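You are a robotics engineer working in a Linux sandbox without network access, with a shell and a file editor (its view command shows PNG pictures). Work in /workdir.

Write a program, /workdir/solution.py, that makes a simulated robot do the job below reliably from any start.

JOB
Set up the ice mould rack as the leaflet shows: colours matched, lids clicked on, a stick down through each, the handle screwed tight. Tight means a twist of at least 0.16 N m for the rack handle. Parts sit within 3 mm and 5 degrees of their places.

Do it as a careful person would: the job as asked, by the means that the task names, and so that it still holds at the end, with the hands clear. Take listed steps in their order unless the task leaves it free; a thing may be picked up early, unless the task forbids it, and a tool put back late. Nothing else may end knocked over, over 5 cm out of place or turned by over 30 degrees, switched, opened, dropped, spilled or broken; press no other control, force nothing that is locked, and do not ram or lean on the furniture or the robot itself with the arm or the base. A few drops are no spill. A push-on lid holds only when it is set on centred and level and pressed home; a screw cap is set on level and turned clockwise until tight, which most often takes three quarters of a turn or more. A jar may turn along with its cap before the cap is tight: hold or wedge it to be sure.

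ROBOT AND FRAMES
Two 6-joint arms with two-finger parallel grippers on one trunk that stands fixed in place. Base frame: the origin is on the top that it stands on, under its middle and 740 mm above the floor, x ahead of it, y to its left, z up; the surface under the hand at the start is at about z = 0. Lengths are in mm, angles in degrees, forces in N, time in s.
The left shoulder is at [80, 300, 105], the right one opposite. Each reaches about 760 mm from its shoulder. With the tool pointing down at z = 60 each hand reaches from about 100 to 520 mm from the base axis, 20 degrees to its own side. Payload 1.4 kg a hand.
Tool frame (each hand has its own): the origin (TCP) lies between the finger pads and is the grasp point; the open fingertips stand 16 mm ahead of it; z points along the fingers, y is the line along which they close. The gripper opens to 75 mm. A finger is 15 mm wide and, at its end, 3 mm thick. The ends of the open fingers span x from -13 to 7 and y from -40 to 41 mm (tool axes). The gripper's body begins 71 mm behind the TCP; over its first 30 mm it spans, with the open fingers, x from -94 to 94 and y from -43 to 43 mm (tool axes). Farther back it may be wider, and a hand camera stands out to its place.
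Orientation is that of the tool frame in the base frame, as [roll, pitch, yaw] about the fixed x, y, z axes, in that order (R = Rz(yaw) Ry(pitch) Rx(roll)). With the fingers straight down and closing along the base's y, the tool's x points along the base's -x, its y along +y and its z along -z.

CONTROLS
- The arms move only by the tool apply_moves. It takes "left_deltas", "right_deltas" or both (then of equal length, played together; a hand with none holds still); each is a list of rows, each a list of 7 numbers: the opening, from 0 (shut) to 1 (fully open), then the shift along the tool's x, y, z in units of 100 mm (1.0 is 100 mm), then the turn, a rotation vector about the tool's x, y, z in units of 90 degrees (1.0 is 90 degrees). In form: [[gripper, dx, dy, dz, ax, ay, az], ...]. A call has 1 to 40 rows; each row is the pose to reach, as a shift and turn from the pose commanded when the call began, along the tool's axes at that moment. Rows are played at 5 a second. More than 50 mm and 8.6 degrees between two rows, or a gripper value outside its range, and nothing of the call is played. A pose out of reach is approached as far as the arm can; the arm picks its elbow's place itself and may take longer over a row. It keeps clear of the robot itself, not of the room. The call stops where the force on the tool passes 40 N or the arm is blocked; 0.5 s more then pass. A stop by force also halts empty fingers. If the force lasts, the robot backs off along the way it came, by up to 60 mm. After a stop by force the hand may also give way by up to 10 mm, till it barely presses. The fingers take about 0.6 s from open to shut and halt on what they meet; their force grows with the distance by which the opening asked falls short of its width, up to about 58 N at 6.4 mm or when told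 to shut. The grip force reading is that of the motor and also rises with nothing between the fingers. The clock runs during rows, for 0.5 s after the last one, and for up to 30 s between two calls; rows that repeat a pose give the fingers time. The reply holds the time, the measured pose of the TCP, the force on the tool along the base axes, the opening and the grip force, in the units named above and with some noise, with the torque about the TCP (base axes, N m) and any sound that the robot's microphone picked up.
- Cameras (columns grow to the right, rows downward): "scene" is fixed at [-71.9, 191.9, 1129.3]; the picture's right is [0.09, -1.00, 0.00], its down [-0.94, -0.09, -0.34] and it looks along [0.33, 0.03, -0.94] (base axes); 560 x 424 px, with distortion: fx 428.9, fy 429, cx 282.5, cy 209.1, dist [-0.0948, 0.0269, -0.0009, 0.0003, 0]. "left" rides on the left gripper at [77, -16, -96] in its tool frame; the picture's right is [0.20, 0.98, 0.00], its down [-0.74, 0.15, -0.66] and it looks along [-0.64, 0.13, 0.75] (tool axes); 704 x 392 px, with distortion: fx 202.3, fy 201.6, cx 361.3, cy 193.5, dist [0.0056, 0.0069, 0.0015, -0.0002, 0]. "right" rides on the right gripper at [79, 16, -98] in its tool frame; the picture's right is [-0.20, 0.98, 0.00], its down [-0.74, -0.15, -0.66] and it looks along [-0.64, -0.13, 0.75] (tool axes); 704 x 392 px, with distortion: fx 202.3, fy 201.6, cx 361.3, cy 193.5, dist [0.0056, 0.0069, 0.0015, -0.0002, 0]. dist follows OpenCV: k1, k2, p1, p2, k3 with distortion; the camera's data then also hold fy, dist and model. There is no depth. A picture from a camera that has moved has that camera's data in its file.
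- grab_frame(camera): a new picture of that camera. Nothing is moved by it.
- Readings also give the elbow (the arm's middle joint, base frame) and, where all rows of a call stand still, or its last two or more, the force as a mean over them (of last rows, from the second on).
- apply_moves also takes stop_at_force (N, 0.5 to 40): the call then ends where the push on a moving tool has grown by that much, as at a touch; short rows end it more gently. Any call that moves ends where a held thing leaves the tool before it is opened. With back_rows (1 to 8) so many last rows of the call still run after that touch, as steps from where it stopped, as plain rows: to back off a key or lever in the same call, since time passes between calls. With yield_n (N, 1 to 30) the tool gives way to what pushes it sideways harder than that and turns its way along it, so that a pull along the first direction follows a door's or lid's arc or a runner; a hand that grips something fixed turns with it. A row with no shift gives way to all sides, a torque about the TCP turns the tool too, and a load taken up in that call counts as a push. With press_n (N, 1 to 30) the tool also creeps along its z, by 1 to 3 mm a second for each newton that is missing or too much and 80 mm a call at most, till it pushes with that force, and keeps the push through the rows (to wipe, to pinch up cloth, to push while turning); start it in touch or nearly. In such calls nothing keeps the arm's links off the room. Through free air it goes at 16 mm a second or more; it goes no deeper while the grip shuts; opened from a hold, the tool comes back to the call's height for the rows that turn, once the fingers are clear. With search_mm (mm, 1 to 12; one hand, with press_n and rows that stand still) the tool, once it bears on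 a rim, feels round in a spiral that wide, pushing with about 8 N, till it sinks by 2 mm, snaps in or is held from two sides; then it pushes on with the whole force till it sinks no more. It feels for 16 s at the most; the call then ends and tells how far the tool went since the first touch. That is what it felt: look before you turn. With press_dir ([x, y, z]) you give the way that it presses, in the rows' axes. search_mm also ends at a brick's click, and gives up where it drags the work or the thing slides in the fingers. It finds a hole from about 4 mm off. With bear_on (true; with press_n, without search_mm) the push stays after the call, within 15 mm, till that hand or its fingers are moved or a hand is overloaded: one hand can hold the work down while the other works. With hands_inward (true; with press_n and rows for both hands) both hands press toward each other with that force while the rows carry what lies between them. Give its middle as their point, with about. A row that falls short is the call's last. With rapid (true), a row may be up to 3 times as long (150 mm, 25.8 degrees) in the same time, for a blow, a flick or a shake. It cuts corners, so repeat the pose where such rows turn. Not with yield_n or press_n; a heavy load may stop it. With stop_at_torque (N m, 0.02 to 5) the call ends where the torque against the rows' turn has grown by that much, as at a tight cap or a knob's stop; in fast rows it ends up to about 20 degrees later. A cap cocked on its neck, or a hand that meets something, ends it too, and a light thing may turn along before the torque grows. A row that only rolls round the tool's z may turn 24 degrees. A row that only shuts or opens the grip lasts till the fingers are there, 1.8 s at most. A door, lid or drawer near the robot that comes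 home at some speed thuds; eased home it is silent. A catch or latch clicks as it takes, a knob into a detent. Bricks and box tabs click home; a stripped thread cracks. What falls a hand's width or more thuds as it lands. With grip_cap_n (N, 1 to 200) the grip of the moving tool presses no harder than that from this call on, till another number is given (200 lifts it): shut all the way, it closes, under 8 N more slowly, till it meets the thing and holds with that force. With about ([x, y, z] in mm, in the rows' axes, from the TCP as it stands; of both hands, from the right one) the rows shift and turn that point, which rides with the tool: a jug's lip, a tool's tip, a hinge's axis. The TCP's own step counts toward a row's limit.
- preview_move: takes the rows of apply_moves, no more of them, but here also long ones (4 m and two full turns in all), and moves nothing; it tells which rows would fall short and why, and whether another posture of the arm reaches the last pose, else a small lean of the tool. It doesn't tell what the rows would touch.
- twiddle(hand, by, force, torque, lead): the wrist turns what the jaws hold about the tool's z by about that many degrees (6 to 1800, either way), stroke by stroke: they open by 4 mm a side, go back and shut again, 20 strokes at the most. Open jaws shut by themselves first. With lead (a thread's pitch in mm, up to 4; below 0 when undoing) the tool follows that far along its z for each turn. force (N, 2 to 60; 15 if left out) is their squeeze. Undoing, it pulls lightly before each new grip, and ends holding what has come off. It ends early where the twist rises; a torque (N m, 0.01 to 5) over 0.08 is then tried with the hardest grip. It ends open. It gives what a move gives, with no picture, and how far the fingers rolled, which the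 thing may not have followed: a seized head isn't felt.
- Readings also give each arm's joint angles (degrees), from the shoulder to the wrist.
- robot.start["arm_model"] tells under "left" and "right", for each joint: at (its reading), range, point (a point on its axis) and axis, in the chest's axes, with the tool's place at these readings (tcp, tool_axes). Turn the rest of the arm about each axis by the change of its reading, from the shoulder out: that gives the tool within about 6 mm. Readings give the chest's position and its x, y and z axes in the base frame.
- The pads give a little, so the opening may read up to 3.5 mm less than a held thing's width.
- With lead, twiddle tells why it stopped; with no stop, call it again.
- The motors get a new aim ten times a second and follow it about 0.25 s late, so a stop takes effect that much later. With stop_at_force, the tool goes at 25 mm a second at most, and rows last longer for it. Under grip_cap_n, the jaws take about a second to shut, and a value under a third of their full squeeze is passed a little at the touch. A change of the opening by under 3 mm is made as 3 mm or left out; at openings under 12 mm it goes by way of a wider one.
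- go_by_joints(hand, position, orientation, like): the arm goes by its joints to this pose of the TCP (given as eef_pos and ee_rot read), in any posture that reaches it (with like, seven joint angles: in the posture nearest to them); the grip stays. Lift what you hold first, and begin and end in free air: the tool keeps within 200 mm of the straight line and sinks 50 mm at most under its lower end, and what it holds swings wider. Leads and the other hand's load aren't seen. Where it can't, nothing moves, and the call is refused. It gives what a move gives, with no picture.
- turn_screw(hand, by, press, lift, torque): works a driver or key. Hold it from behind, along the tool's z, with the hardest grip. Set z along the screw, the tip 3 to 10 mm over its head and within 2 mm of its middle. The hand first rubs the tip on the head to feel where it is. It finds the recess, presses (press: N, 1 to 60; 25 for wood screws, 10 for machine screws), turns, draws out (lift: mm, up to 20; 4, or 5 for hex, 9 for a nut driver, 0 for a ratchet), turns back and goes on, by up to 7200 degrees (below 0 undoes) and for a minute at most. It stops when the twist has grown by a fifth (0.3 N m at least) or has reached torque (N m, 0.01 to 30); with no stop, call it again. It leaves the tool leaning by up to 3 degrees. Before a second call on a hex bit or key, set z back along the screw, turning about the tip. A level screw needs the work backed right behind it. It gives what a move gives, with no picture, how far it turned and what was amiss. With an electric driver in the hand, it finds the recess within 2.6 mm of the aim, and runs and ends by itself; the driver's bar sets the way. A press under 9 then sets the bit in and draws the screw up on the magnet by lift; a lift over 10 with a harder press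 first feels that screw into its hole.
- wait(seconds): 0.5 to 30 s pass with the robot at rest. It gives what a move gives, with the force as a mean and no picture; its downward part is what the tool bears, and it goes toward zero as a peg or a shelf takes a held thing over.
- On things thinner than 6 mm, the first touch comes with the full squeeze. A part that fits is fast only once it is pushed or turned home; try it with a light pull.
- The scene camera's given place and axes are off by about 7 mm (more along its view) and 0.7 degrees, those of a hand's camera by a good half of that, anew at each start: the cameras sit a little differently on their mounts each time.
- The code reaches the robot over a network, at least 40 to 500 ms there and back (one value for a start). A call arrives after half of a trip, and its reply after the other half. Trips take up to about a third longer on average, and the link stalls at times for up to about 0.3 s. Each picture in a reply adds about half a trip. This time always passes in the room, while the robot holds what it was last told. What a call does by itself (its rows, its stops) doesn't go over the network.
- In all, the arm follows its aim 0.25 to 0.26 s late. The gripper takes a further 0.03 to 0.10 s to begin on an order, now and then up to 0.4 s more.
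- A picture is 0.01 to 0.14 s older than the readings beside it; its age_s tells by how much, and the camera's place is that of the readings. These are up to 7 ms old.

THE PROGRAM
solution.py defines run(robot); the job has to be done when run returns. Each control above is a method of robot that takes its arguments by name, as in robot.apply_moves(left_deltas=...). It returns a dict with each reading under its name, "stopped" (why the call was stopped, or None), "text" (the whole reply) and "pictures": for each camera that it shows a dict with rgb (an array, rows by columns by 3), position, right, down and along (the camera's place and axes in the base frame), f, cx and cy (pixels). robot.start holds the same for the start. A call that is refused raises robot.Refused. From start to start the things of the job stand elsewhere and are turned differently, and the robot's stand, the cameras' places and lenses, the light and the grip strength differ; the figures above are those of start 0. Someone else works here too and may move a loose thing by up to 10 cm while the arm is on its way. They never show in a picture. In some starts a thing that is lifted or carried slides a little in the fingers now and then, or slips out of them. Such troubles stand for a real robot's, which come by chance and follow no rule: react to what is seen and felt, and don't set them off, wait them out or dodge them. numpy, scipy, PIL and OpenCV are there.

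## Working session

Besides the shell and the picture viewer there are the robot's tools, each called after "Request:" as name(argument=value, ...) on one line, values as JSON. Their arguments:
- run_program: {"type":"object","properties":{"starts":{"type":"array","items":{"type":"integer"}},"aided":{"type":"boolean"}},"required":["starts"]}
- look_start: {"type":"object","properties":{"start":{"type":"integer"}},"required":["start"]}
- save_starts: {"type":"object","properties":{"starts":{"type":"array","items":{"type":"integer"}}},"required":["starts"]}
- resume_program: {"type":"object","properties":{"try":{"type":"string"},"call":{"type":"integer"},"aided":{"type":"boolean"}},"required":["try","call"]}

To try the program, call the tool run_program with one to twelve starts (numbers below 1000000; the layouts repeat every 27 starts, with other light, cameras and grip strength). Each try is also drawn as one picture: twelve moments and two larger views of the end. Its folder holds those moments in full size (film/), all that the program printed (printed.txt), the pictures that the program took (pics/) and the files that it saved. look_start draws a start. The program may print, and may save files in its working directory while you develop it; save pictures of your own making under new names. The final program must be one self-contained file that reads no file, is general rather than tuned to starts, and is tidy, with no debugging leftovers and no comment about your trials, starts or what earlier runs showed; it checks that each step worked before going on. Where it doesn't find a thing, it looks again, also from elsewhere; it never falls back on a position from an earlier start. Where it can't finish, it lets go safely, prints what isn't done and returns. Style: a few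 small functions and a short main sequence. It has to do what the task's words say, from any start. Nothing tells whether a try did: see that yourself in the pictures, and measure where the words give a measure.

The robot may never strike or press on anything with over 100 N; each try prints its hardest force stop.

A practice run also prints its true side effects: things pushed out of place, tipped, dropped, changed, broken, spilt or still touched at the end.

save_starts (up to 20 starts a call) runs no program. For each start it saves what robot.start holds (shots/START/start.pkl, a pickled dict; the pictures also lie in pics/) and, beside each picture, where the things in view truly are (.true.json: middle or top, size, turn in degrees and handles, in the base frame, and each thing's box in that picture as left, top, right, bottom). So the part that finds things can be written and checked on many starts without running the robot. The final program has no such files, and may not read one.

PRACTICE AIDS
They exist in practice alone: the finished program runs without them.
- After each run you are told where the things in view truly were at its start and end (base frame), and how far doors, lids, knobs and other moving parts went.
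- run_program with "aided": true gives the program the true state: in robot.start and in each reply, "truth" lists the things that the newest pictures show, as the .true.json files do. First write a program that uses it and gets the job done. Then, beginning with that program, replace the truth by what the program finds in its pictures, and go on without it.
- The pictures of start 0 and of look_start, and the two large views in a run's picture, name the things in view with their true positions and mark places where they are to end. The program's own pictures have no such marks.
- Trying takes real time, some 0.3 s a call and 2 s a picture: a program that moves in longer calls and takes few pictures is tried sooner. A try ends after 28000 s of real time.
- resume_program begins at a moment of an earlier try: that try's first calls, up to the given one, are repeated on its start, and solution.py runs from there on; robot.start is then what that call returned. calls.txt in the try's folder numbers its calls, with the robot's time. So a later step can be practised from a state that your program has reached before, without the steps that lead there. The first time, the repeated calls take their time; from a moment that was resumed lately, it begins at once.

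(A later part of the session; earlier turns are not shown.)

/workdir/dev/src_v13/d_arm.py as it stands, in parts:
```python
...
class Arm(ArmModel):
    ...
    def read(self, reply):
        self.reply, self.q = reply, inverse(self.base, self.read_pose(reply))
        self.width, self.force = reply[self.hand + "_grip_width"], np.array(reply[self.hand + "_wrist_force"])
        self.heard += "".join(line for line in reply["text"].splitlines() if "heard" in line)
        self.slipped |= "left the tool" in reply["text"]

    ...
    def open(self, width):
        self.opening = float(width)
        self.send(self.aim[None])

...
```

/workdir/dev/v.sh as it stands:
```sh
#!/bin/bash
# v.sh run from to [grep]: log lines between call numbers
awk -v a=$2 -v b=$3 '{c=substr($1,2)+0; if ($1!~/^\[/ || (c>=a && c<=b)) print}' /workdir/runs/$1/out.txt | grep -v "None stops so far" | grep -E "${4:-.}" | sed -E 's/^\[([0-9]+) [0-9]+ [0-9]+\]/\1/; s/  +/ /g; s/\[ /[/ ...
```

```bash
cd /workdir/dev && cat src/k_scene.py src/m_ways.py src/e_plan.py
```

```text
# ---------------------------------------------------------------- the scene

JOB = {Mould: 6, Lid: 6, Stick: 6, Handle: 1}
SURE = 0.55
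TIGHT = 0.42  # the twist as read, in N m, that leaves the handle well over its 0.16 N m in spite of the joints' friction
UNSEEN = [(shift(0, 0, 0), (900, 1200, 0, 0, 0, 126)), (shift(600, 0, 0), (110, 1200, 0, 0, 0, 400))]


class Scene:
    """What is known of the arms and of the things on the table."""

    def __init__(self, robot):
        self.arms = [Arm(robot, "left"), Arm(robot, "right")]
        self.workers = []  # the arms whose errors are known
        self.fixed, self.things = MAST + UNSEEN, []
        self.table = self.rack = self.holder = None
        self.doubted = []  # the places of the parts that have been looked for again
        self.sweeps = self.drawn = 0  # how often all the table has been looked over again; how far the rack has been drawn aside
        self.daring = 0  # how much less room than usual a grasp may have

    def other(self, arm):
        return self.arms[arm is self.arms[0]]

    def nearest_arm(self, point):
        return min(self.workers, key=lambda arm: np.linalg.norm(point - arm.base))

    def loose(self, kinds=tuple(JOB)):
        return [thing for thing in self.things if isinstance(thing, kinds) and thing.hole is None]

    def seated(self, kind=Thing):
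        return {thing.hole: thing for thing in self.things if isinstance(thing, kind) and thing.hole is not None}

    def due(self):
        """The kind of part that the leaflet asks for next, or None."""
        return next((kind for kind, count in JOB.items() if len(self.seated(kind)) < count), None)

    def free_holes(self, part):
        return [hole for hole in part.holes() if hole not in self.seated(type(part))]

    def when_due(self, part):
        """The scene with all in the rack that comes before this part."""
        later = copy(self)
        later.things = list(self.things)
        for kind in list(JOB)[:list(JOB).index(type(part))]:
            later.things += [self.rack.holding(kind, hole) for hole in range(6) if hole not in self.seated(kind)]
        return later

    def solids(self, *without):
        return self.fixed + [solid for thing in self.things if thing not in without for solid in thing.solids()]

    def obstacles(self, arm, *without):
        """What this arm has to keep clear of while the other one rests."""
        return Obstacles(self.solids(arm.held, *without) + self.other(arm).solids(), self.table)

    def park(self, arm):
        if abs(arm.q - arm.rest).max() > 3:
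            arm.travel(arm.tool_at(arm.rest), self.obstacles(arm))

    def go(self, arm, T):
        self.park(self.other(arm))
        arm.travel(T, self.obstacles(arm))

    def look_at(self, arm, point, R, distance=85, part=None):
        if part is not None:
            part.others = Obstacles(self.solids(part))
        for T in viewpoints(arm, point, R, self.obstacles(arm), distance, part)[:9:2]:
            with suppress(NoWay):
                self.go(arm, T)
                return arm.look()
        raise NoWay("there is no place to look from")

    def views_from(self, arm, tools):
        """Pictures from those of these tool poses that can be reached."""
        views = []
        for T in tools:
            with suppress(Trouble):
                self.go(arm, T)
                views.append(arm.look())
        return views

    def look_round(self, arm, point):
        """Pictures of a point's surroundings from high above, with the hand turned three ways."""
        if not arm.held:
            arm.shut(10)
        views = []
        for roll in (-80, 0, 80):
            with suppress(Trouble):
                views.append(self.look_at(arm, np.r_[point[:2], 40], leaning(heading(point - arm.base), 12, roll), 150))
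        return views

    def contents(self, thing):
        """The parts that stand in the rack or in the holder."""
        if thing is self.holder:
            standing = [stick for stick in self.loose(Stick) if abs(apply(inv(thing.place), stick.middle) - (0, 0, stick.centre))[1:].max() < 6]
            return [stick for stick in standing if all(stick is not arm.held for arm in self.arms)]
        return [part for part in self.things if part.hole is not None and thing is self.rack]

    def move(self, thing, place):
        for part in self.contents(thing):
            part.place = place @ inv(thing.place) @ part.place
        thing.place = place

    def examine(self, thing, views, *options):
        """Fits a thing, with what stands in it, to these pictures, and tells how well it matches them."""
        riders, fitted = [part for part in self.contents(thing) if isinstance(part, thing.shown_by)], copy(thing)
        for one in (thing, *riders):
            one.others = Obstacles(self.solids(one))
        fitted.others, fitted.riders = thing.others, [(part, inv(thing.place) @ part.place) for part in riders]
        fitted.refit(views, *options)
        self.move(thing, fitted.place)
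        return fitted.likeness(views) or 0

    def update_parts(self, views, colours, near=None):
        """Replaces the loose parts of these colours by those that the pictures show, near one point or everywhere."""
        def within(point):
            return near is None or np.linalg.norm((point - near)[:2]) < 150
        former = [thing for thing in self.loose() if thing.colour in colours and within(thing.middle)]
        self.things = [thing for thing in self.things if thing not in former]
        racked = Obstacles(self.rack.solids())
        found = find_parts(views, colours, self.solids(), lambda spot: within(spot) and racked.distance(spot, 9) > 0)
        for part in former:
            for other in found:
                if type(other) is type(part) and np.linalg.norm(part.middle - other.middle) < 15:
                    other.looks, other.failures = part.looks, part.failures
            missed = part.score > SURE and all(np.linalg.norm(part.middle - other.middle) > 38 for other in found)
            if missed and (near is None or np.linalg.norm(part.middle - near) > 38):
                part.score, part.checked = SURE, False
                found.append(part)
        self.things += found
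        self.table.forget(Obstacles(MAST + [solid for thing in self.things if thing.score > SURE for solid in thing.solids()]))

    def update_holder(self, views):
        """Finds the holder, where it was or elsewhere, and the slots of the sticks that are left in it."""
        def fit(place, slots):
            self.holder.place = place
            for stick, slot in zip(sticks, slots):
                stick.place, stick.score, stick.checked = place @ shift(slot * X), 1.0, False
            return self.examine(self.holder, nearest_views(views, self.holder.middle, 4))
        sticks = self.contents(self.holder)
        former = self.holder.place, [apply(inv(self.holder.place), stick.middle)[0] for stick in sticks]
        old, new = fit(*former), fit(*search_holder(views, len(sticks)))
        log('holder', old, former[0][:2, 3], new, self.holder.place[:2, 3], heading(self.holder.place[:3, 0]), [int(stick.middle[1]) for stick in sticks])
        if old > new + 0.15:
            fit(*former)


# ---------------------------------------------------------------- what to take next, and where to put it

STOP = 5.0  # the cost of setting a part down on its way


def pull(scene, part):
    """The shift that draws a lying handle out from under the rack's top plate; none for other parts."""
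    if not isinstance(part, Handle) or part.tilt < 45:
        return np.zeros(3)
    shifts = np.outer(range(0, 120, 5), unit(part.place[:3, 2] * (1, 1, 0)))
    room = Obstacles(scene.rack.solids()).clearance(moved_balls(pose(p=shifts + 20 * Z) @ part.place, part.balls))
    return shifts[np.argmax(room > 4)] * (room[0] < -6)


def reach(scene, arm, part, place, rise, grasps=None):
    """For each grasp of a part at this place, its cost and its best tool pose."""
    moves = np.outer((0, 0.5, 1), rise * Z)
    if place is part.place and (out := pull(scene, part)).any():
        moves = np.r_[moves, moves + out]
    under = [mould for mould in scene.seated(Mould).values() if isinstance(part, Lid) and np.linalg.norm((mould.place - place)[:2, 3]) < 10]
    leeway = 1.5 if arm.held else scene.daring  # a part that is in the hand has to go somewhere
    return accesses(arm, grasps or part.grasps, place, moves, scene.obstacles(arm, part, *under), part.failures, leeway)


def grasp_costs(scene, part, places):
    """The costs of each grasp by each arm for a part at each of these places."""
    return np.array([[reach(scene, arm, part, place, part.rises[0])[0] for arm in scene.workers] for place in places])


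def homes(scene, part, holes):
    return [scene.rack.seat_for(hole, part.release) for hole in holes]


def home_costs(scene, part, holes):
    return np.array([[reach(scene, arm, part, place, part.rises[1], part.home_grasps)[0] for arm in scene.workers] for place in homes(scene, part, holes)])


def ill_placed(scene, part):
    """Whether a part has to be moved before its turn: it lies under the rack's top, or can be got at now but not beside the full rack."""
    if pull(scene, part).any():
        return True
    if part.score <= SURE or type(part) is scene.due() or Obstacles(scene.rack.solids()).distance(part.middle, 140) >= 140:
        return False
    return all(np.isfinite(grasp_costs(one, part, [part.place])).any() == (one is scene) for one in (scene.when_due(part), scene))


def free_spots(scene, part, radius):
    spots = scene.table.spots(Obstacles(scene.solids(part) + [solid for arm in scene.arms for solid in arm.solids()[3:5]]), radius)
    return [spot for spot in spots if 190 < np.linalg.norm((spot - scene.nearest_arm(spot).base)[:2]) < 480]


def stops(scene, part):
    """Places on the table where a part can be set down for another grip, and the cost of getting it home from each."""
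    scene = scene.when_due(part)
    places = [place for spot in free_spots(scene, part, 42)[:16] for place in part.rests(spot, heading(spot - scene.nearest_arm(spot).base))]
    around = Obstacles(scene.solids(part), scene.table)
    places = [place for place in places if around.apart(moved_balls(place, part.balls)) > 10
              and scene.table.flat(apply(place, np.outer(np.linspace(-10, part.height + 10, 9), Z)))]
    if not places:
        return [], np.zeros((0, len(scene.workers), len(part.grasps))), np.zeros(0)
    costs = grasp_costs(scene, part, places)
    home = onward = home_costs(scene, part, scene.free_holes(part)).min(0)
    for _ in range(2):
        rest = STOP + (costs + onward).min((1, 2))
        onward = np.minimum(home, (costs + rest[:, None, None]).min(0))
    return places, costs, rest


def choose(scene, parts):
    """The part to take next, with the arm, the grasp and the hole for it. Holes that will be hard to get at later come first."""
    holes, kind = sorted({hole for part in parts for hole in scene.free_holes(part)}), type(parts[0])
    seats = [kind(scene.rack.seat_for(hole, kind.seat)) for hole in holes]
    later = copy(scene)
    later.things = [thing for thing in scene.things if thing not in parts] + seats
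    take, take_later = (np.array([grasp_costs(one, part, [part.place])[0] for part in parts]) for one in (scene, later))
    home, home_later = (np.array([home_costs(one, seat, [hole])[0] for seat, hole in zip(seats, holes)]) for one in (scene, later))
    loss = np.minimum(home_later, home + 6).clip(0, 99) - home.clip(0, 99)
    unfit = np.array([[0 if hole in part.holes() else np.inf for hole in holes] for part in parts])[..., None, None]
    ways = []
    for n, m in zip(*linear_sum_assignment(np.minimum((take_later[:, None] + home + loss / 2 + unfit).min((2, 3)), 30))):
        total = take[n] + home[m] + unfit[n, m]
        arm, grasp = np.unravel_index(total.argmin(), total.shape)
        if np.isfinite(total.min()) and kind is scene.due():
            wait = take[n, arm, grasp] - take_later[n, arm, grasp] - loss[m, arm, grasp] - 0.2 * home[m, arm, grasp]
            ways.append((wait + 0.3 * take[n, arm, grasp] - 2 * parts[n].checked, n, arm, grasp, holes[m]))
    for n in np.argsort(take.min((1, 2))):
        if not ways:
            _, costs, rest = stops(scene, parts[n])
            total = take[n] + (costs + rest[:, None, None]).min(0, initial=np.inf)
            ways += [(0, n, *np.unravel_index(total.argmin(), total.shape), None)] * int(np.isfinite(total.min()))
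    if not ways:
        return None
    _, n, arm, grasp, hole = min(ways)
    return parts[n], scene.workers[arm], parts[n].grasps[grasp], hole


def destination(scene, arm, wanted, home=True):
    """Where the held part is to go: a hole, the wanted one if it can, or None for the table; and the tool's pose there."""
    def ways_to(place, rise, more, hole):
        return [(cost + more, hole, tool) for cost, tool in zip(*reach(scene, arm, part, place, rise, grasps)) if np.isfinite(cost)]
    part, tool = arm.held, inv(arm.grip)
    holes = scene.free_holes(part) if home and type(part) is scene.due() and part.goes_home(arm.grip, arm.width) else []
    grasps = [Grasp(pose(spin(tool[:3, 1], tilt)) @ tool, part.grasps[0].turns, arm.width, arm.width + 16, arm.squeeze, 5 * abs(tilt)) for tilt in part.tilts]
    ways = [way for hole, place in zip(holes, homes(scene, part, holes)) for way in ways_to(place, part.rises[1], 3 * (hole != wanted), hole)]
    if part.misses >= part.patience or not ways:
        places, _, rest = stops(scene, part)
        ways += [way for place, more in zip(places, rest) for way in ways_to(place, part.rises[0], min(more, 99) - 50, None)]
    if not ways:
        raise Trouble(f"the {part} cannot be put anywhere with this grip")
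    return min(ways, key=lambda way: way[0])[1:]


# ---------------------------------------------------------------- choosing grips

class Grasp:
    """A way to hold a part: the tool's pose in the part's axes, which may be turned about the part's upright."""

    def __init__(self, tool, turns, width, opening, squeeze, cost=0.0):
        self.turns, self.width, self.opening, self.squeeze, self.cost = turns, width, opening, squeeze, cost
        self.tools = pose(spin(Z, np.array(turns))) @ tool


def pinch(height, depth, lean, turn=0):
    """A tool pose that has this point of a part's upright so deep between the fingers, which lean about their closing line."""
    return pose(spin(Z, turn) @ spin(Y, lean) @ DOWN, height * Z) @ up(-depth)


def lean_of(grip):
    return np.degrees(np.arctan2(grip[0, 2], -grip[2, 2]))


ANY_WAY, EITHER_WAY = np.arange(0, 360, 11.25), (0, 180)
NO_GRASP = Grasp(np.eye(4), [0], 0, 0, 0, np.inf)


def accesses(arm, grasps, place, moves, obstacles, failures=(), leeway=0):
    """For each grasp of a part at this place: the cost of its best tool pose that can also make these shifts, and that pose."""
    which = np.concatenate([[n] * len(grasp.tools) for n, grasp in enumerate(grasps)])
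    tools = place @ np.concatenate([grasp.tools for grasp in grasps])
    q = arm.joints_for(pose(p=moves)[:, None] @ tools)
    spare, room = np.minimum(slack(q), q[..., 2] - (0 if leeway else 38)).min(0) + min(leeway, 1.5), np.full(len(tools), -1.0)
    for opening in {grasp.opening for grasp in grasps}:
        some = (spare > 2) & np.array([grasps[n].opening == opening for n in which])
        if some.any():
            room[some] = arm.room(q[:, some], obstacles, opening).min(0) + leeway
    q = q[0]
    cost = 4 * ramp(room, 12, 1.5) ** 2 + 2 * ramp(spare, 8, 2) + ramp(q[:, 2], 60, 30) + abs(q[:, 4:]).sum(1) / 200
    cost[room < 1.5] = np.inf
    unlike = np.linalg.norm((tools[:, None] - np.reshape(failures, (-1, 4, 4)))[..., :3, :] * (1, 1, 1, 0.02), axis=(2, 3))
    cost += np.where((unlike < 0.3).sum(1) < 2, 2 * (unlike < 0.6).sum(1), np.inf)
    best = [np.flatnonzero(which == n)[cost[which == n].argmin()] for n in range(len(grasps))]
    return cost[best] + [grasp.cost / 2 for grasp in grasps], tools[best]


def viewpoints(arm, point, R, obstacles, distance, part=None):
    """Free tool poses, the best first, that are turned about like R and have a point well in the camera's view, and a part there unhidden."""
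    azimuth = heading(point - arm.base)
    roll = np.clip(wrap(heading(R[:, 1]) - azimuth - 90), -105, 105)
    turns = np.array([spin(spin(Z, azimuth) @ Y, -lean) @ R for lean in (0, 10, 20)]
                     + [leaning(azimuth, tilt, one) for one in (roll, roll / 2, 0, 80, -80) for tilt in (0, 10, 20, 30, 40, 50)])
    tools = np.concatenate([pose(turns, point - turns @ (0.15 * ahead, 0, ahead)) for ahead in (distance, 0.75 * distance, 1.5 * distance)])
    q = arm.joints_for(tools)
    room = arm.room(q, obstacles, max(arm.opening, arm.width), arm.carried)
    cost = 8 * ramp(room, 16, 0) + 3 * ramp(tools[:, 2, 3], 100, 60) + 8 * (slack(q) < 3) + np.add.outer(range(3), np.arange(len(turns)) / 20).ravel()
    tools, cost = tools[cost < 8], cost[cost < 8]
    if part is not None:
        corners = apply(part.place, part.pieces[0][::5])
        cost += [6 * part.others.hide(corners, eye).mean() for eye in (tools @ arm.mount())[:, :3, 3]]
    return tools[np.argsort(cost)]
```

```bash
cd /workdir/dev && cat > /tmp/t.py <<'E'
import re,glob,numpy as np
rows=[]
for f in sorted(glob.glob('/workdir/runs/04[012]_start*/out.txt')+glob.glob('/workdir/runs/03[89]_start*/out.txt')):
    L=open(f).read().split('\n'); cur=None
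    for l in L:
        if ' hooked ' in l:
            v=[float(x) for x in re.findall(r'-?\d+\.?\d*',l.split('hooked')[1])[:6]]; cur=dict(run=f.split('/')[3],call=int(l[1:].split()[0]),h=v,snap=False,p=None,bl=False); rows.append(cur)
        elif cur and 'snap' in l and cur['p'] is None: cur['snap']=True
        elif cur and 'blocked' in l and cur['p'] is None: cur['bl']=True; cur['p']=[0]*7
        elif cur and ' pressed ' in l and cur['p'] is None: cur['p']=[float(x) for x in re.findall(r'-?\d+\.?\d*',l.split('pressed')[1])[:7]]
print(len(rows))
z=np.array([r['h'][2] for r in rows]); s=np.array([r['snap'] for r in rows]); xy=np.array([np.hypot(*r['h'][:2]) for r in rows])
for a in range(-8,10): 
    m=(z>=a)&(z<a+1)
    if m.any(): print(a,m.sum(),s[m].sum())
import collections
print(collections.Counter(r['p'][0] for r in rows if r['snap'] and r['p']))
print('force at snap',np.percentile([r['p'][6] for r in rows if r['snap'] and r['p']],[5,50,90,99,100]))
for r in rows:
    if not r['snap']: print(r['run'],r['call'],r['h'],r['p'],r['bl'])
E
python3 /tmp/t.py; sed -n 1,200p src/f_things.py
```

```text
150
-4 2 1
-3 3 0
-2 6 3
-1 2 1
0 12 12
1 61 61
2 55 55
3 3 3
4 1 0
5 1 0
6 1 0
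7 3 0
Counter({26.0: 65, 32.0: 45, 20.0: 21, 38.0: 5})
force at snap [12.25 19.15 24.5  27.59 28.7 ]
041_start163 388 [-0.9, 2.7, 7.3, 1.0, 2.0, 5.1] [8.0, -0.9, 2.7, 7.3, 1.0, 2.0, 5.1] False
041_start163 403 [1.1, 2.2, 7.7, 1.5, 2.4, 6.6] [8.0, 1.1, 2.2, 7.7, 1.5, 2.4, 6.6] False
041_start163 418 [1.5, 3.4, 7.2, 1.8, 2.1, 4.3] [8.0, 1.5, 3.4, 7.2, 1.8, 2.1, 4.3] False
042_start170 437 [-1.2, 2.9, 6.8, 0.2, 0.6, 5.6] [8.0, -1.2, 2.9, 6.8, 0.2, 0.6, 5.6] False
042_start170 453 [2.2, 2.9, 5.5, 1.6, 2.5, 4.4] [8.0, 2.2, 2.9, 5.5, 1.6, 2.5, 4.4] False
042_start176 440 [4.5, 1.3, 4.3, 0.9, 2.3, 4.2] [0, 0, 0, 0, 0, 0, 0] True
042_start176 461 [1.4, 1.5, -4.0, 1.3, 1.3, 0.7] [0, 0, 0, 0, 0, 0, 0] True
042_start176 502 [-0.5, 0.1, -3.0, 0.7, -1.3, 1.3] [38.0, -12.5, -0.7, -30.0, -1.7, 1.2, 36.5] False
042_start176 521 [0.8, -0.5, -1.2, 2.0, -1.9, 0.7] [38.0, -8.3, 0.8, -29.9, -1.7, 0.4, 35.7] False
042_start176 540 [1.0, -1.1, -1.4, 0.8, -2.4, 0.8] [38.0, -6.9, -3.7, -29.9, -1.9, 1.8, 33.2] False
042_start176 575 [1.0, -0.6, -1.0, 0.8, -1.5, 0.2] [38.0, -6.5, -6.4, -29.9, -0.9, 1.3, 35.7] False
042_start176 595 [-0.4, 0.3, -2.4, -0.4, 0.8, -0.3] [38.0, -8.2, 0.1, -29.8, -1.4, -0.1, 36.9] False
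042_start176 613 [-0.4, -1.0, -1.8, 2.1, -0.7, 1.2] [38.0, -9.3, -3.2, -29.6, -2.4, 1.9, 36.2] False
042_start176 648 [-0.4, -0.6, -2.8, 2.2, -1.3, 0.8] [38.0, -8.6, -2.9, -29.7, -3.2, 1.1, 35.1] False


# ---------------------------------------------------------------- the things of the job

KNOB = 105.0  # how far the middle of the handle's knob is from its foot


class Thing:
    """Something whose shape is known. Its own origin is the middle of its foot, and z runs up through it."""

    centre, fewest = 0.0, 20  # the height of its middle; the fewest points of its edges that show it well
    oriented, home_grasps = False, None  # whether orient has been at work; the grasps that it goes home in, if they differ
    slip = [3, 0.7, 2, 1, 3, 1]  # how far it may be from where it is thought to be in the fingers, along and about the tool's axes
    patience = np.inf  # how often it may miss its place before it is set down for a new grip
    tilts = [0]  # how it may lean as it is put in, if the arm cannot hold it upright there
    pieces = ()  # the corners of its convex pieces
    riders = ()  # the parts that help to show it, each with its pose in this thing's axes

    def __init__(self, place, colour=None):
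        self.place, self.colour = place, colour
        self.hole = None  # where in the rack it has been put
        self.others = None  # the obstacles that may hide it
        self.score, self.checked = 1.0, False  # how sure it is, and whether it has been seen from near by
        self.failures, self.looks = [], 0  # the tool poses that have not got it home; how often it has been looked for
        self.misses = 0  # how often it has not gone in since it was taken

    def __str__(self):
        return COLOURS[self.colour] + type(self).__name__.lower()

    @classmethod
    def lying(cls, colour, middle, yaw=0.0, tilt=0.0):
        """One that has its middle here and leans by tilt toward yaw."""
        return cls(pose(spin(Z, yaw) @ spin(Y, tilt), middle) @ shift(0, 0, -cls.centre), colour)

    @property
    def middle(self):
        return apply(self.place, self.centre * Z)

    @property
    def tilt(self):
        return tilt_of(self.place)

    def solids(self):
        return [(self.place, solid) for solid in self.bulk]

    def hidden(self, view, points):
        return np.zeros(len(points), bool) if self.others is None else self.others.hide(points, view.eye)

    def marks(self, view, place, reach):
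        """Marks on its edges if it had this pose, and how many points of these are in view."""
        marks, step = (np.concatenate(column) for column in zip(*self.edges(view, place, reach)))
        step[self.hidden(view, apply(place, marks[:, :3]))] = np.nan
        marks, count = marks[step > 9], np.isfinite(step).sum()
        for part, seat in self.riders:
            more, seen = part.marks(view, place @ seat, reach)
            marks, count = np.r_[marks, np.c_[apply(seat, more[:, :3]), more[:, 3:]]], count + seen
        return marks, count

    def refit(self, views, spread=None, reaches=(8, 5, 3, 2), pivot=None, floor=-2):
        """Moves its edges onto those in the pictures, not under the floor. The spread is for a shift and a turn in the pivot's axes."""
        pivot = shift(self.middle) if pivot is None else pivot
        x, relative = np.zeros(6), inv(pivot) @ self.place
        for reach in reaches:
            marks = [(view, found) for view in views if len(found := self.marks(view, self.place, reach)[0]) >= 4]
            if marks:
                x = solve(lambda x: np.concatenate([misses(view, found, nudged(pivot, x) @ relative) for view, found in marks]),
                          self.freedom() if spread is None else spread, reach / 2, x, 2)
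                self.place = nudged(pivot, x) @ relative
        sunk = min([0] + [apply(self.place, corners)[:, 2].min() - floor for corners in self.pieces])
        if sunk < 0 and views:
            ray = self.middle - views[0].eye
            self.place = shift(-sunk * ray / min(ray[2], -30)) @ self.place

    def agreement(self, view):
        """The share of its visible edges that the picture has, when it may be shifted a little."""
        marks, count = self.marks(view, self.place, 3)
        off = misses(view, marks, self.place) - grid(*[np.arange(-2, 2.1, 0.5)] * 2).reshape(-1, 2) @ marks[:, 5:].T
        return ramp(abs(off) - 0.3 * view.scale(self.middle), 1.3, 0.5).sum(1).max() / max(count, self.fewest)

    def likeness(self, views):
        """How well the pictures that show its place agree that it is there, from 0 to 1; None if none does."""
        scores = [ramp(colouring, 0, 0.7) * self.agreement(view) for view in views if (colouring := self.colouring(view)) is not None]
        return np.mean(sorted(scores)[len(scores) // 3:]) if scores else None

    def colouring(self, view):
        """How well its colours fit those in the picture; None if too little of it is in view."""
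        return 1.0

    def orient(self, view):
        """Makes out what only a picture from near by shows."""

    def goes_home(self, grip, width):
        """Whether it can be put in its place with this grip."""
        return True

    def search(self, view, places):
        self.place = max(places, key=lambda place: self.support(view, place))

    def support(self, view, place):
        """How much more of its silhouette would lie on steps in the picture than not, in pixels."""
        _, uv, normal = self.silhouette(view, place, 90)
        lengths = np.linalg.norm(uv - np.roll(uv, 1, 0), axis=1)
        uv = uv + grid((-1.5, 0, 1.5), [0])
        steps = np.linalg.norm(view.colours(uv + 1.2 * normal) - view.colours(uv - 1.2 * normal), axis=-1)
        return np.nansum((ramp(steps, 6, 22) - 0.5) * np.minimum(lengths, np.roll(lengths, -1)), 1).max()

    def silhouette(self, view, place, count):
        """The outlines of its convex pieces, without what lies within another piece."""
        pieces = [outline(view, place, corners, count // (2 if n else 1)) for n, corners in enumerate(self.pieces)]
        points, uv, normal = (np.vstack(column) for column in zip(*pieces))
        keep = np.ones(len(uv), bool)
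        for _, rim, out in pieces:
            if len(rim) and len(pieces) > 1:
                keep &= (uv @ out.T - (rim * out).sum(1)).max(1) > -0.5
        return points[keep], uv[keep], normal[keep]

    def tinted(self, view):
        return lambda rgb: np.dstack([rgb, 120 * view.tint(rgb, self.colour)])


class Plastic(Thing):
    """A mould or a lid."""

    def holes(self):
        return np.flatnonzero(Rack.hole_colours == self.colour)

    def edges(self, view, place, reach):
        """Steps along its rim, and along its silhouette except where the rim or the rack's colour would mislead."""
        radius, height, sign = self.rim
        eye = unit(apply(inv(place), view.eye) - height * Z)
        all_round = sign < 0 and reach <= 3 and eye[2] > 0.25
        points, uv, normal = self.silhouette(view, place, 64)
        marks, step = edge_marks(view, points, uv, normal, reach, self.tinted(view) if reach > 2 else None)
        if self.hole is not None:
            step[view.tint(view.colours(uv + normal * (reach + 1)), self.colour) > 0.4] = np.nan
        yield marks, np.where(all_round & (points[:, 2] > height - 8), np.nan, step)
        points, uv, normal = outline(view, place, circle(radius, height, 64), 48)
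        keep = all_round | (eye[2] > 0.25) & (points @ unit(eye * (1, 1, 0)) > 0.3 * radius)
        marks, step = edge_marks(view, points[keep], uv[keep], normal[keep], reach, brightness, sign)
        yield marks, 1.7 * step

    def colouring(self, view):
        """How much more its inside has its colour than its surroundings do."""
        points, uv, normal = outline(view, self.place, self.pieces[0][::2], 24)
        seen = ~self.hidden(view, apply(self.place, points))
        if seen.sum() < 8:
            return None
        inward = (uv[seen].mean(0) - uv[seen]) * np.array([0.2, 0.55])[:, None, None]
        *inside, around = view.tint(view.colours(uv[seen] + np.r_[inward, [normal[seen] * (1.5 + 2 * view.scale(self.middle))]]), self.colour)
        if np.isfinite(inside).sum() < 16:
            return None
        return np.nanmean(inside) - (self.hole is None) * np.nansum(around) / max(np.isfinite(around).sum(), 1)


class Mould(Plastic):
    centre, focus, height, rim = 37.0, 37.0, 70.0, (22.8, 70, -1)
    seat, release, rises = 6.0, 8.0, (25, 54)
    slip, patience = [3, 0.7, 2, 1.5, 3, 1.5], 1
    pieces = [np.r_[circle(17.5, -1, 64), circle(24, 70, 64)]]
    bulk = [(0, 0, 17.5, 24.5, 0, 70)]
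    balls = beads((0, 0, 14, 22), (0, 0, 58, 28), count=2)
    grasps = ([Grasp(pinch(62, 6, lean), ANY_WAY, 48, 66, 10, abs(lean) / 15) for lean in range(-60, 61, 12)]
              + [Grasp(pinch(50, 10, side * lean), ANY_WAY, 45, 66, 10, lean / 15) for lean in (72, 85, 100, 115, 130) for side in (-1, 1)]
              + [Grasp(pinch(30, 14, side * lean), ANY_WAY, 41, 54, 10, 9) for lean in (75, 90, 105) for side in (-1, 1)])

    def rests(self, spot, azimuth):
        """How it can be left on a spot of the table: standing, or lying with its mouth sideways or toward the arm."""
        return [shift(spot)] + [self.lying(None, spot + 21 * Z, azimuth + yaw, 84.5).place for yaw in (95, 180, -95)]

    def freedom(self):
        return [20, 20, 4, 0.3, 0.3, 0.01] if self.tilt < 10 else [20, 20, 4, 6, 6, 12]

    def edges(self, view, place, reach):
        """Seen straight into its mouth, its floor is all that shows how it leans."""
        yield from super().edges(view, place, reach)
        eye = apply(inv(place), view.eye)
        if self.hole is None and np.hypot(*eye[:2]) < 0.25 * eye[2] and eye[2] < 230:
            points, uv, normal = outline(view, place, circle(16, 2, 64), 32)
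            marks, step = edge_marks(view, points, uv, normal, reach, lambda rgb: 150 * chroma(rgb) / (rgb.max(-1) + 15), -1)
            clear = np.hypot(*(points + (eye - points) * self.height / eye[2])[:, :2].T) < 20
            yield marks, np.where(clear & (step > 9), step, np.nan)


class Lid(Plastic):
    """A cap, and on it a boss with a funnel to the slot, which lies along x."""

    centre, focus, height, rim = 10.0, 10.0, 25.0, (27.3, 11, 1)
    seat, release, rises, patience = 68.5, 68.5, (25, 26), 3
    pieces = [drum(27.3, 0, 11), box((-10, -5.8, 11), (10, 5.8, height))]
    bulk = [(0, 0, 27.3, 27.3, 0, 11), (10, 5.8, 0, 0, 11, height)]
    balls = np.c_[circle(22, 6, 12), np.full(12, 8)]
    by_boss = [Grasp(pinch(11 + abs(lean) / 10, 16, lean, turn), EITHER_WAY, width, width + 20, 20, abs(lean) / 10 + turn / 60)
               for lean in range(-40, 31, 10) for turn, width in ((0, 11.5), (90, 20))]
    by_skirt = [Grasp(pinch(3.5 + abs(lean) / 8, 16, lean), ANY_WAY, 54.5, 72, 10, 3 + abs(lean) / 10) for lean in (-40, -25, -10, 10, 25)]
    grasps = by_boss + by_skirt
    home_grasps = by_boss + [NO_GRASP] * len(by_skirt)

    def goes_home(self, grip, width):
        return width < 30
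```

```bash
cd /workdir/runs && grep -H "LOST" 0[2-4]*_start*/out.txt | cut -c1-120; grep -h "blocked" 042_start176/out.txt | head -2 | cut -c1-420; cd ../dev; W=150 ./v.sh 042_start179 655 680 | cut -c1-200;  W=150 ./v.sh 042_start171 672 715 | cut -c1-220
```

```text
024_start8/out.txt:[156 272 13] LOST handle [ 70.7 643.8  87.5]
024_start8/out.txt:[237 407 22] LOST handle [284.4 246.5 166.2]
026_start118/out.txt:[326 616 52] LOST orange lid [241.9 482.   99.3]
026_start119/out.txt:[349 602 55] LOST green lid [263.8 411.5 165.5]
026_start119/out.txt:[405 702 62] LOST green lid [241.  446.1 161.7]
030_start121/out.txt:[90 191 22] LOST green mould [255.2 420.1 142.1]
030_start129/out.txt:[579 906 63] LOST stick [228.4 176.5 166.1]
030_start131/out.txt:[578 921 56] LOST handle [185.8 -35.9 162.9]
032_start142/out.txt:[690 956 69] LOST handle [281.3 -49.5  59. ]
037_start154/out.txt:[158 256 29] LOST orange mould [345.4 248.9  79.3] 30.20
040_start155/out.txt:[637 1002 1] LOST handle [231.1 623.9  93.4] 0.00
041_start156/out.txt:[240 464 49] LOST purple mould [260.4 454.6 104. ] 32.60
041_start160/out.txt:[642 931 77] LOST handle [272.2 467.7  33.8] 0.00
041_start161/out.txt:[663 1032 73] LOST handle [424.2 363.8  52.1] 0.00
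042_start179/out.txt:[669 1165 80] LOST handle [213.1 524.5  61.2] 0.00
[446 734 69]    >> apply_moves stopped in row 1 (right hand): the arm was blocked; the commanded pose is now the measured one stopped in row 1 (right hand): the arm was blocked; the commanded pose is now the measured one
[446 734 69] TROUBLE stopped in row 1 (right hand): the arm was blocked; the commanded pose is now the measured one
659 PLACED stick 4 [0.3 -1.1 0. -0.1 -0. 0. ] 1.00 
659 choose handle [212.9 518.6 29.9] 82.78 left 5 None
661 check handle [212.5 521.6 25.4] 84.05 0.77
661 choose handle [213. 522.7 22.2] 84.86 left 5 None
663 hover handle [-1.9 1.5 -3.2 0.4 0.7 -0. ] 0.72
668 shut 31.00 31 [-2.2 -0.5 -3. 0.3 -0.3 0.3] [-0.5 0.8 0.3]
669 >> apply_moves stopped in row 3 (left hand): the held thing left the tool; the commanded pose is now the measured one stopped in row 3 (left hand)
669 TROUBLE stopped in row 3 (left hand): the held thing left the tool; the commanded pose is now the measured one
669 LOST handle [213.1 524.5 61.2] 0.00
679 choose handle [210.9 519.5 26.1] 83.17 left 5 None
672 PLACED stick 4 [0.1 -0.6 0. -0.3 -0.1 0. ] 1.00 
675 check handle [435. 141.9 18. ] 83.90 0.60
675 choose handle [438.6 144.7 16. ] 84.95 right 4 None
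677 hover handle [2.1 -9.2 4.9 -4.3 -0.7 0.4] 0
677 TROUBLE the handle is not where it was
680 check handle [439.2 141.6 16. ] 84.95 0.53
680 choose handle [439.3 141.5 16. ] 85.00 right 2 None
683 hover handle [-0. -4. -4.4 -1.9 -0.2 0.2] 0.73
686 shut 31.00 31 [1.9 1.6 -2.1 -0.3 -0.1 0.1] [-1.7 -1.1 -0.1]
688 in hand [-2.9 -0.1 1. -0.1 -2.6 1. ] 0.76
688 deliver handle None [54.9 39.2 73. 71. -1.6 0.2]
692 touch down handle [218.6 -74.7 14.8] [0.4 -0.6 0.3 0.1 0.1 0.1] [-0.2 1. 1.8]
695 no way
```

```bash
cd /workdir/dev && sed -n 200,422p src/f_things.py
```

```text
    def rests(self, spot, azimuth):
        return [level_pose(*spot[:2], yaw, spot[2]) for yaw in (0, 45, 90, 135)]

    def freedom(self):
        return [20, 20, 4, 4, 4, 4 if self.oriented else 0.01]

    def edges(self, view, place, reach):
        yield from super().edges(view, place, reach)
        if self.oriented and reach <= 3:
            for corners in (self.pieces[1], self.pieces[1][1::2]):
                yield edge_marks(view, *outline(view, place, corners, 20), 2)

    def orient(self, view):
        """Turns it so that the boss's top is brighter than the funnel and the surroundings."""
        def frame(half_length, half_width, z):
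            return np.r_[grid(np.linspace(-half_length, half_length, 7), (-half_width, half_width), [z]).reshape(-1, 3),
                         grid((-half_length, half_length), (-half_width / 3, half_width / 3), [z]).reshape(-1, 3)]
        zones = np.r_[frame(5, 0.7, self.height - 2), frame(8.7, 4.6, self.height), frame(11.7, 7.4, self.height)]
        weights = np.repeat([-1, 1.6, -0.6], len(zones) // 3)
        places = self.place @ pose(spin(Z, np.arange(0, 180, 4))[:, None], grid(*[np.linspace(-2, 2, 7)] * 2, [0]).reshape(-1, 3))
        scores = np.nan_to_num(np.log(brightness(view.at(apply(places, zones))) + 10) @ weights)
        self.place, self.oriented = places[scores.max(1).argmax(), 24], True
        self.refit([view], None, (2, 2))


class Stick(Thing):
    """Its width lies along x, and its ends are round."""

    centre, focus, height, fewest = 57.0, 82.0, 114.0, 8
    seat, release, rises = 9.0, 68.0, (34, 38)
    slip, tilts = [1.5, 0.5, 1, 0.7, 2, 0.3], range(-15, 16, 5)
    spine = np.outer(np.arange(5, 111, 3), Z)
    foot = (5 * (Z - spin(Y, np.arange(-90, 91, 10)) @ Z)[:, None] + (Y, -Y)).reshape(-1, 3)
    pieces = [np.r_[foot, height * Z - foot]]
    bulk = [(5, 1, 0, 0, 0, height)]
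    balls = beads((0, 0, 4, 6), (0, 0, 110, 6), count=10)
    by_faces = [Grasp(pinch(height, 8, lean), EITHER_WAY, 2, 24, 20, abs(lean) / 15 + max(lean, 0) / 4 + abs(height - 58) / 20)
                for lean in range(-50, 51, 10) for height in (48, 58, 72, 90)]
    by_edges = [Grasp(pinch(height, 8, lean, 90), EITHER_WAY, 10, 22, 20, 2 + abs(lean) / 15 + abs(height - 58) / 20)
                for lean in range(-60, 0, 10) for height in (48, 58, 72, 90)]
    grasps = by_faces + by_edges

    def holes(self):
        return range(6)

    def rests(self, spot, azimuth):
        """It does not stand by itself."""
        return []

    def freedom(self):
        return [1.5, 1.5, 0.1, 1, 1.5, 0.01]

    def likeness(self, views):
        return max((ramp(colouring, 0, 0.7) for view in views if (colouring := self.colouring(view)) is not None), default=None)

    def strip(self, view, place):
        """Its middle line in a picture: the pixels, the normals, and half its width there."""
        _, uv, normal = line(view, place, self.spine, Z)
        half = sum(abs(((view.project(apply(place, self.spine + side)) - uv) * normal).sum(1, keepdims=True)) for side in (5 * X, Y))
        return uv, normal, np.maximum(half, 1.2)

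    def colouring(self, view):
        """How much of it is pale, and unlike what lies to both sides."""
        uv, normal, half = (column[~self.hidden(view, apply(self.place, self.spine))] for column in self.strip(view, self.place))
        middle, *flanks = (view.colours(uv + side * (half + 2) * normal) for side in (0, -1, 1))
        r, g, b = middle.T
        pale = ramp(r - b, 0, 12) * ramp(r - g, -30, -15) * ramp(b / (r + 1), 0.25, 0.38)
        scores = pale * ramp(np.linalg.norm(middle - flanks, axis=-1).min(0), 10, 30)
        return np.nanmean(scores) if np.isfinite(scores).sum() > 4 else None

    def overhang(self, view, place, farthest):
        """The picture's direction toward its foot, and how many pixels farther than that its strip runs; NaN if the strip has no clear end."""
        uv, normal, half = self.strip(view, place)
        down, beyond = unit(uv[0] - uv[3]), np.arange(-45, farthest, 0.5)
        foot = ((view.project(apply(place, self.foot)) - uv[0]) @ down).max()
        strip = view.colours(uv[0] + np.outer(beyond + foot, down) + np.outer((0, -1, 1), (half[0] + 2.2) * normal[0])[:, None])
        seen = np.isfinite(strip).all((0, 2))
        if self.hole is not None or not seen[beyond < -8].any():
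            return down, np.nan
        beyond, strip = beyond[seen], strip[:, seen]
        total = stands_out(strip, half[0, 0]).cumsum() - 0.004 * beyond ** 2
        end = beyond[total.argmax()] + 0.25
        return down, end if total.max() > total[abs(beyond - end) > 3].max(initial=-9) + 1 else np.nan

    def edges(self, view, place, reach):
        """The strip along its middle line, and its foot where that strip ends."""
        uv, normal, half = self.strip(view, place)
        yield edge_marks(view, self.spine, uv, normal, reach, half=half)
        down, end = self.overhang(view, place, 20 if self.misses else 8)
        if np.isfinite(end):
            points, uv, normal = outline(view, place, self.foot, 120)
            tip = normal @ down > 0.75
            yield np.c_[points, uv + end * down, normal][tip], np.full(tip.sum(), 99.0)

    def slide(self, view):
        """How far the picture shows it to have slid down in the fingers; 0 if not clearly."""
        down, end = self.overhang(view, self.place, 50)
        slides = np.arange(0, 30, 0.5)
        runs = (view.project(apply(self.place, np.outer(-slides, Z))) - view.project(self.place[:3, 3])) @ down
        return slides[np.nan_to_num(abs(runs - end), nan=999).argmin()] if end > 7 else 0

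    def search(self, view, places):
        """Its edges tell wide turns already."""


class Handle(Thing):
    """A steel socket, a rod and a black knob, which counts as its middle."""

    centre, focus, height = KNOB, 80.0, 116.0
    seat, release, rises, squeeze, tight = 50.0, 53.0, (30, 23), 30, False
    slip = [3, 0.7, 3, 1, 2, 1]
    pieces = [drum(15, 95, 116), drum(8, 0, 16), drum(5, 16, 95)]
    bulk = [(0, 0, 8, 5, 0, 95), (0, 0, 16, 16, 95, 116)]
    balls = np.r_[beads((0, 0, 6, 9), (0, 0, 88, 7), count=7), [(0, 0, KNOB, 19)]]
    grasps = ([Grasp(pinch(KNOB, 8, lean), ANY_WAY, 31, 50, 30, abs(abs(lean) - 66) / 15) for lean in (-60, -70, -85, -100, 60, 72, 85, 100)]
              + [Grasp(pinch(height, 8 + abs(lean - 85) / 15, side * lean), ANY_WAY, 10, 24, 30, 9 + abs(lean - 85) / 30 + (65 - height) / 20)
                 for height in (65, 40) for lean in (70, 85, 100, 115, 130) for side in (-1, 1)])
    home_grasps = [Grasp(pinch(KNOB, 4, -22), ANY_WAY, 31, 50, 30)] * 2 + [NO_GRASP] * (len(grasps) - 2)

    def holes(self):
        return [6]

    def goes_home(self, grip, width):
        """It has to be held from above, with its socket in the camera's view."""
        return -38 < lean_of(grip) < -6

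    def rests(self, spot, azimuth):
        return [self.lying(None, spot + 16 * Z + spin(Z, yaw) @ (50 * X), yaw, 85).place for yaw in azimuth + np.array([-90, -45, 0, 45, 90])]

    def freedom(self):
        return [20, 20, 0.3, 0.5, 0.5, 12] if self.oriented else [20, 20, 4, 3, 3, 12]

    def orient(self, view):
        """Lays it on the table or on a board, whichever the picture shows round its knob."""
        knob = view.project(self.middle)
        around = view.at(view.on_level(knob, 20) * (1, 1, 0) + circle(30, BOARD / 2))
        pale = np.nansum(view.tint(around, PALE)) / (np.nansum(view.woodiness(around)) + 1)
        self.place = self.lying(None, view.on_level(knob, 16 + BOARD * ramp(pale, 0.3, 0.7)), heading(self.place[:3, 2]), 85).place
        self.oriented = True
        self.refit([view], None, (5, 3, 2))

    def silhouette(self, view, place, count):
        """With the far rim of the socket's shoulder, which shows against any background, while the socket's side mirrors that."""
        rim = outline(view, place, circle(8, 16), count // 2)
        far = rim[2] @ unit(np.subtract(*view.project(apply(place, [0 * Z, 16 * Z])))) > 0.2
        return [np.r_[outer, inner[far]] for outer, inner in zip(super().silhouette(view, place, count), rim)]

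    def support(self, view, place):
        """More where the socket's side is darker than its shoulder and than what lies beyond it."""
        facing = spin(Z, np.array([-30, 0, 30])) @ unit(apply(inv(place), view.eye) * (1, 1, 0))
        shoulder, side, beyond = (brightness(view.at(apply(place, radius * facing + z * Z))).mean() for radius, z in ((6.3, 16), (8, 8), (8, -6)))
        return super().support(view, place) + 30 * np.nan_to_num(ramp(np.minimum(shoulder, beyond) / (side + 1), 0.95, 1.15))

    def edges(self, view, place, reach):
        points, uv, normal = self.silhouette(view, place, 60)
        rod = (points[:, 2] > 17) & (points[:, 2] < 94)
        for some, feature in ((~rod, None), (rod, self.tinted(view))):
            yield edge_marks(view, points[some], uv[some], normal[some], reach, feature)

    @staticmethod
    def rod_scores(view, places):
        """For each of these poses, how much of the rod is colder in colour than the wood to both sides of it; NaN if it is out of view."""
        axis = apply(places, np.outer(np.arange(36, 88, 5), Z))
        aside = 11 * unit(np.cross(axis - view.eye, places[..., None, :3, 2]))
        rod, flanks = view.at(axis), np.minimum(warmth(view.at(axis - aside)), warmth(view.at(axis + aside)))
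        scores = ramp(greyness(rod), 0, 0.5) * ramp(flanks - np.maximum(warmth(rod), 0), 0.1, 0.35)
        seen = np.isfinite(scores).sum(-1)
        return np.where(seen > 5, np.nansum(scores, -1) / np.maximum(seen, 1), np.nan)

    def colouring(self, view):
        score = (self.rod_scores(view, self.place) if self.middle[2] < 45 else 1) * greyness(view.at(self.middle + circle(7, n=6))).mean()
        return score if np.isfinite(score) and not self.hidden(view, self.middle[None]).any() else None


class Holder(Thing):
    """The block in which the sticks stand in a row along x, on a board."""

    centre, fewest, shown_by = 30.0, 40, Stick
    slots = np.arange(-2.5, 3) * 36
    bulk = [(110, 14, 0, 0, -BOARD, centre)]

    def freedom(self):
        return [10, 10, 0.01, 0.01, 0.01, 2]

    def edges(self, view, place, reach):
        """Steps round its top, and round its dark empty slots."""
        yield edge_marks(view, *outline(view, place, box((-108, -14, 0), (108, 14, self.centre))[1::2], 40), reach)
        for slot in self.slots:
            if all(abs(seat[0, 3] - slot) > 9 for _, seat in self.riders):
                yield edge_marks(view, *outline(view, place, box((slot - 6, -1.7, 0), (slot + 6, 1.7, self.centre))[1::2], 10), reach, brightness, -1)


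class Rack(Thing):
    """Its y runs from the green holes to the purple ones."""

    centre, fewest, stud_top, shown_by = 48.0, 60, 62.0, Lid
    holes = np.array([[x, y, 48.0] for y in (76, 0, -76) for x in (46, -46)])
    hole_colours = np.repeat([PURPLE, ORANGE, GREEN], 2)
    bulk = [(83, 118, 0, 0, 0, centre), (0, 0, 8, 5, centre, stud_top)]
    by_stud = Grasp(pinch(53, 16, 0), ANY_WAY, 8, 24, 30)

    def seat_for(self, hole, z):
        """The pose of a part in this hole, or on the stud, with its foot so high."""
        return self.place @ level_pose(*np.r_[self.holes, [Z]][hole, :2], 90, z)

    def holding(self, kind, hole):
        """A part of this kind as it will sit in this hole."""
        part = kind(self.seat_for(hole, kind.seat))
        part.hole = hole
        return part

    def freedom(self):
        return [8, 8, 0.01, 0.01, 0.01, 2]

    def edges(self, view, place, reach):
        """Steps in colourfulness at both edges of the rings round its holes."""
        for hole, colour in zip(self.holes, self.hole_colours):
            for radius, side in ((30.7, 1), (23.2, -1)):
                points, uv, normal = outline(view, place, hole + circle(radius, n=96))
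                marks, step = edge_marks(view, points, uv, normal * side, reach, chroma, 1)
                yield marks, step * (hue(view.colours(marks[:, 3:5] - 1.5 * marks[:, 5:]), colour) > 0.5)
```

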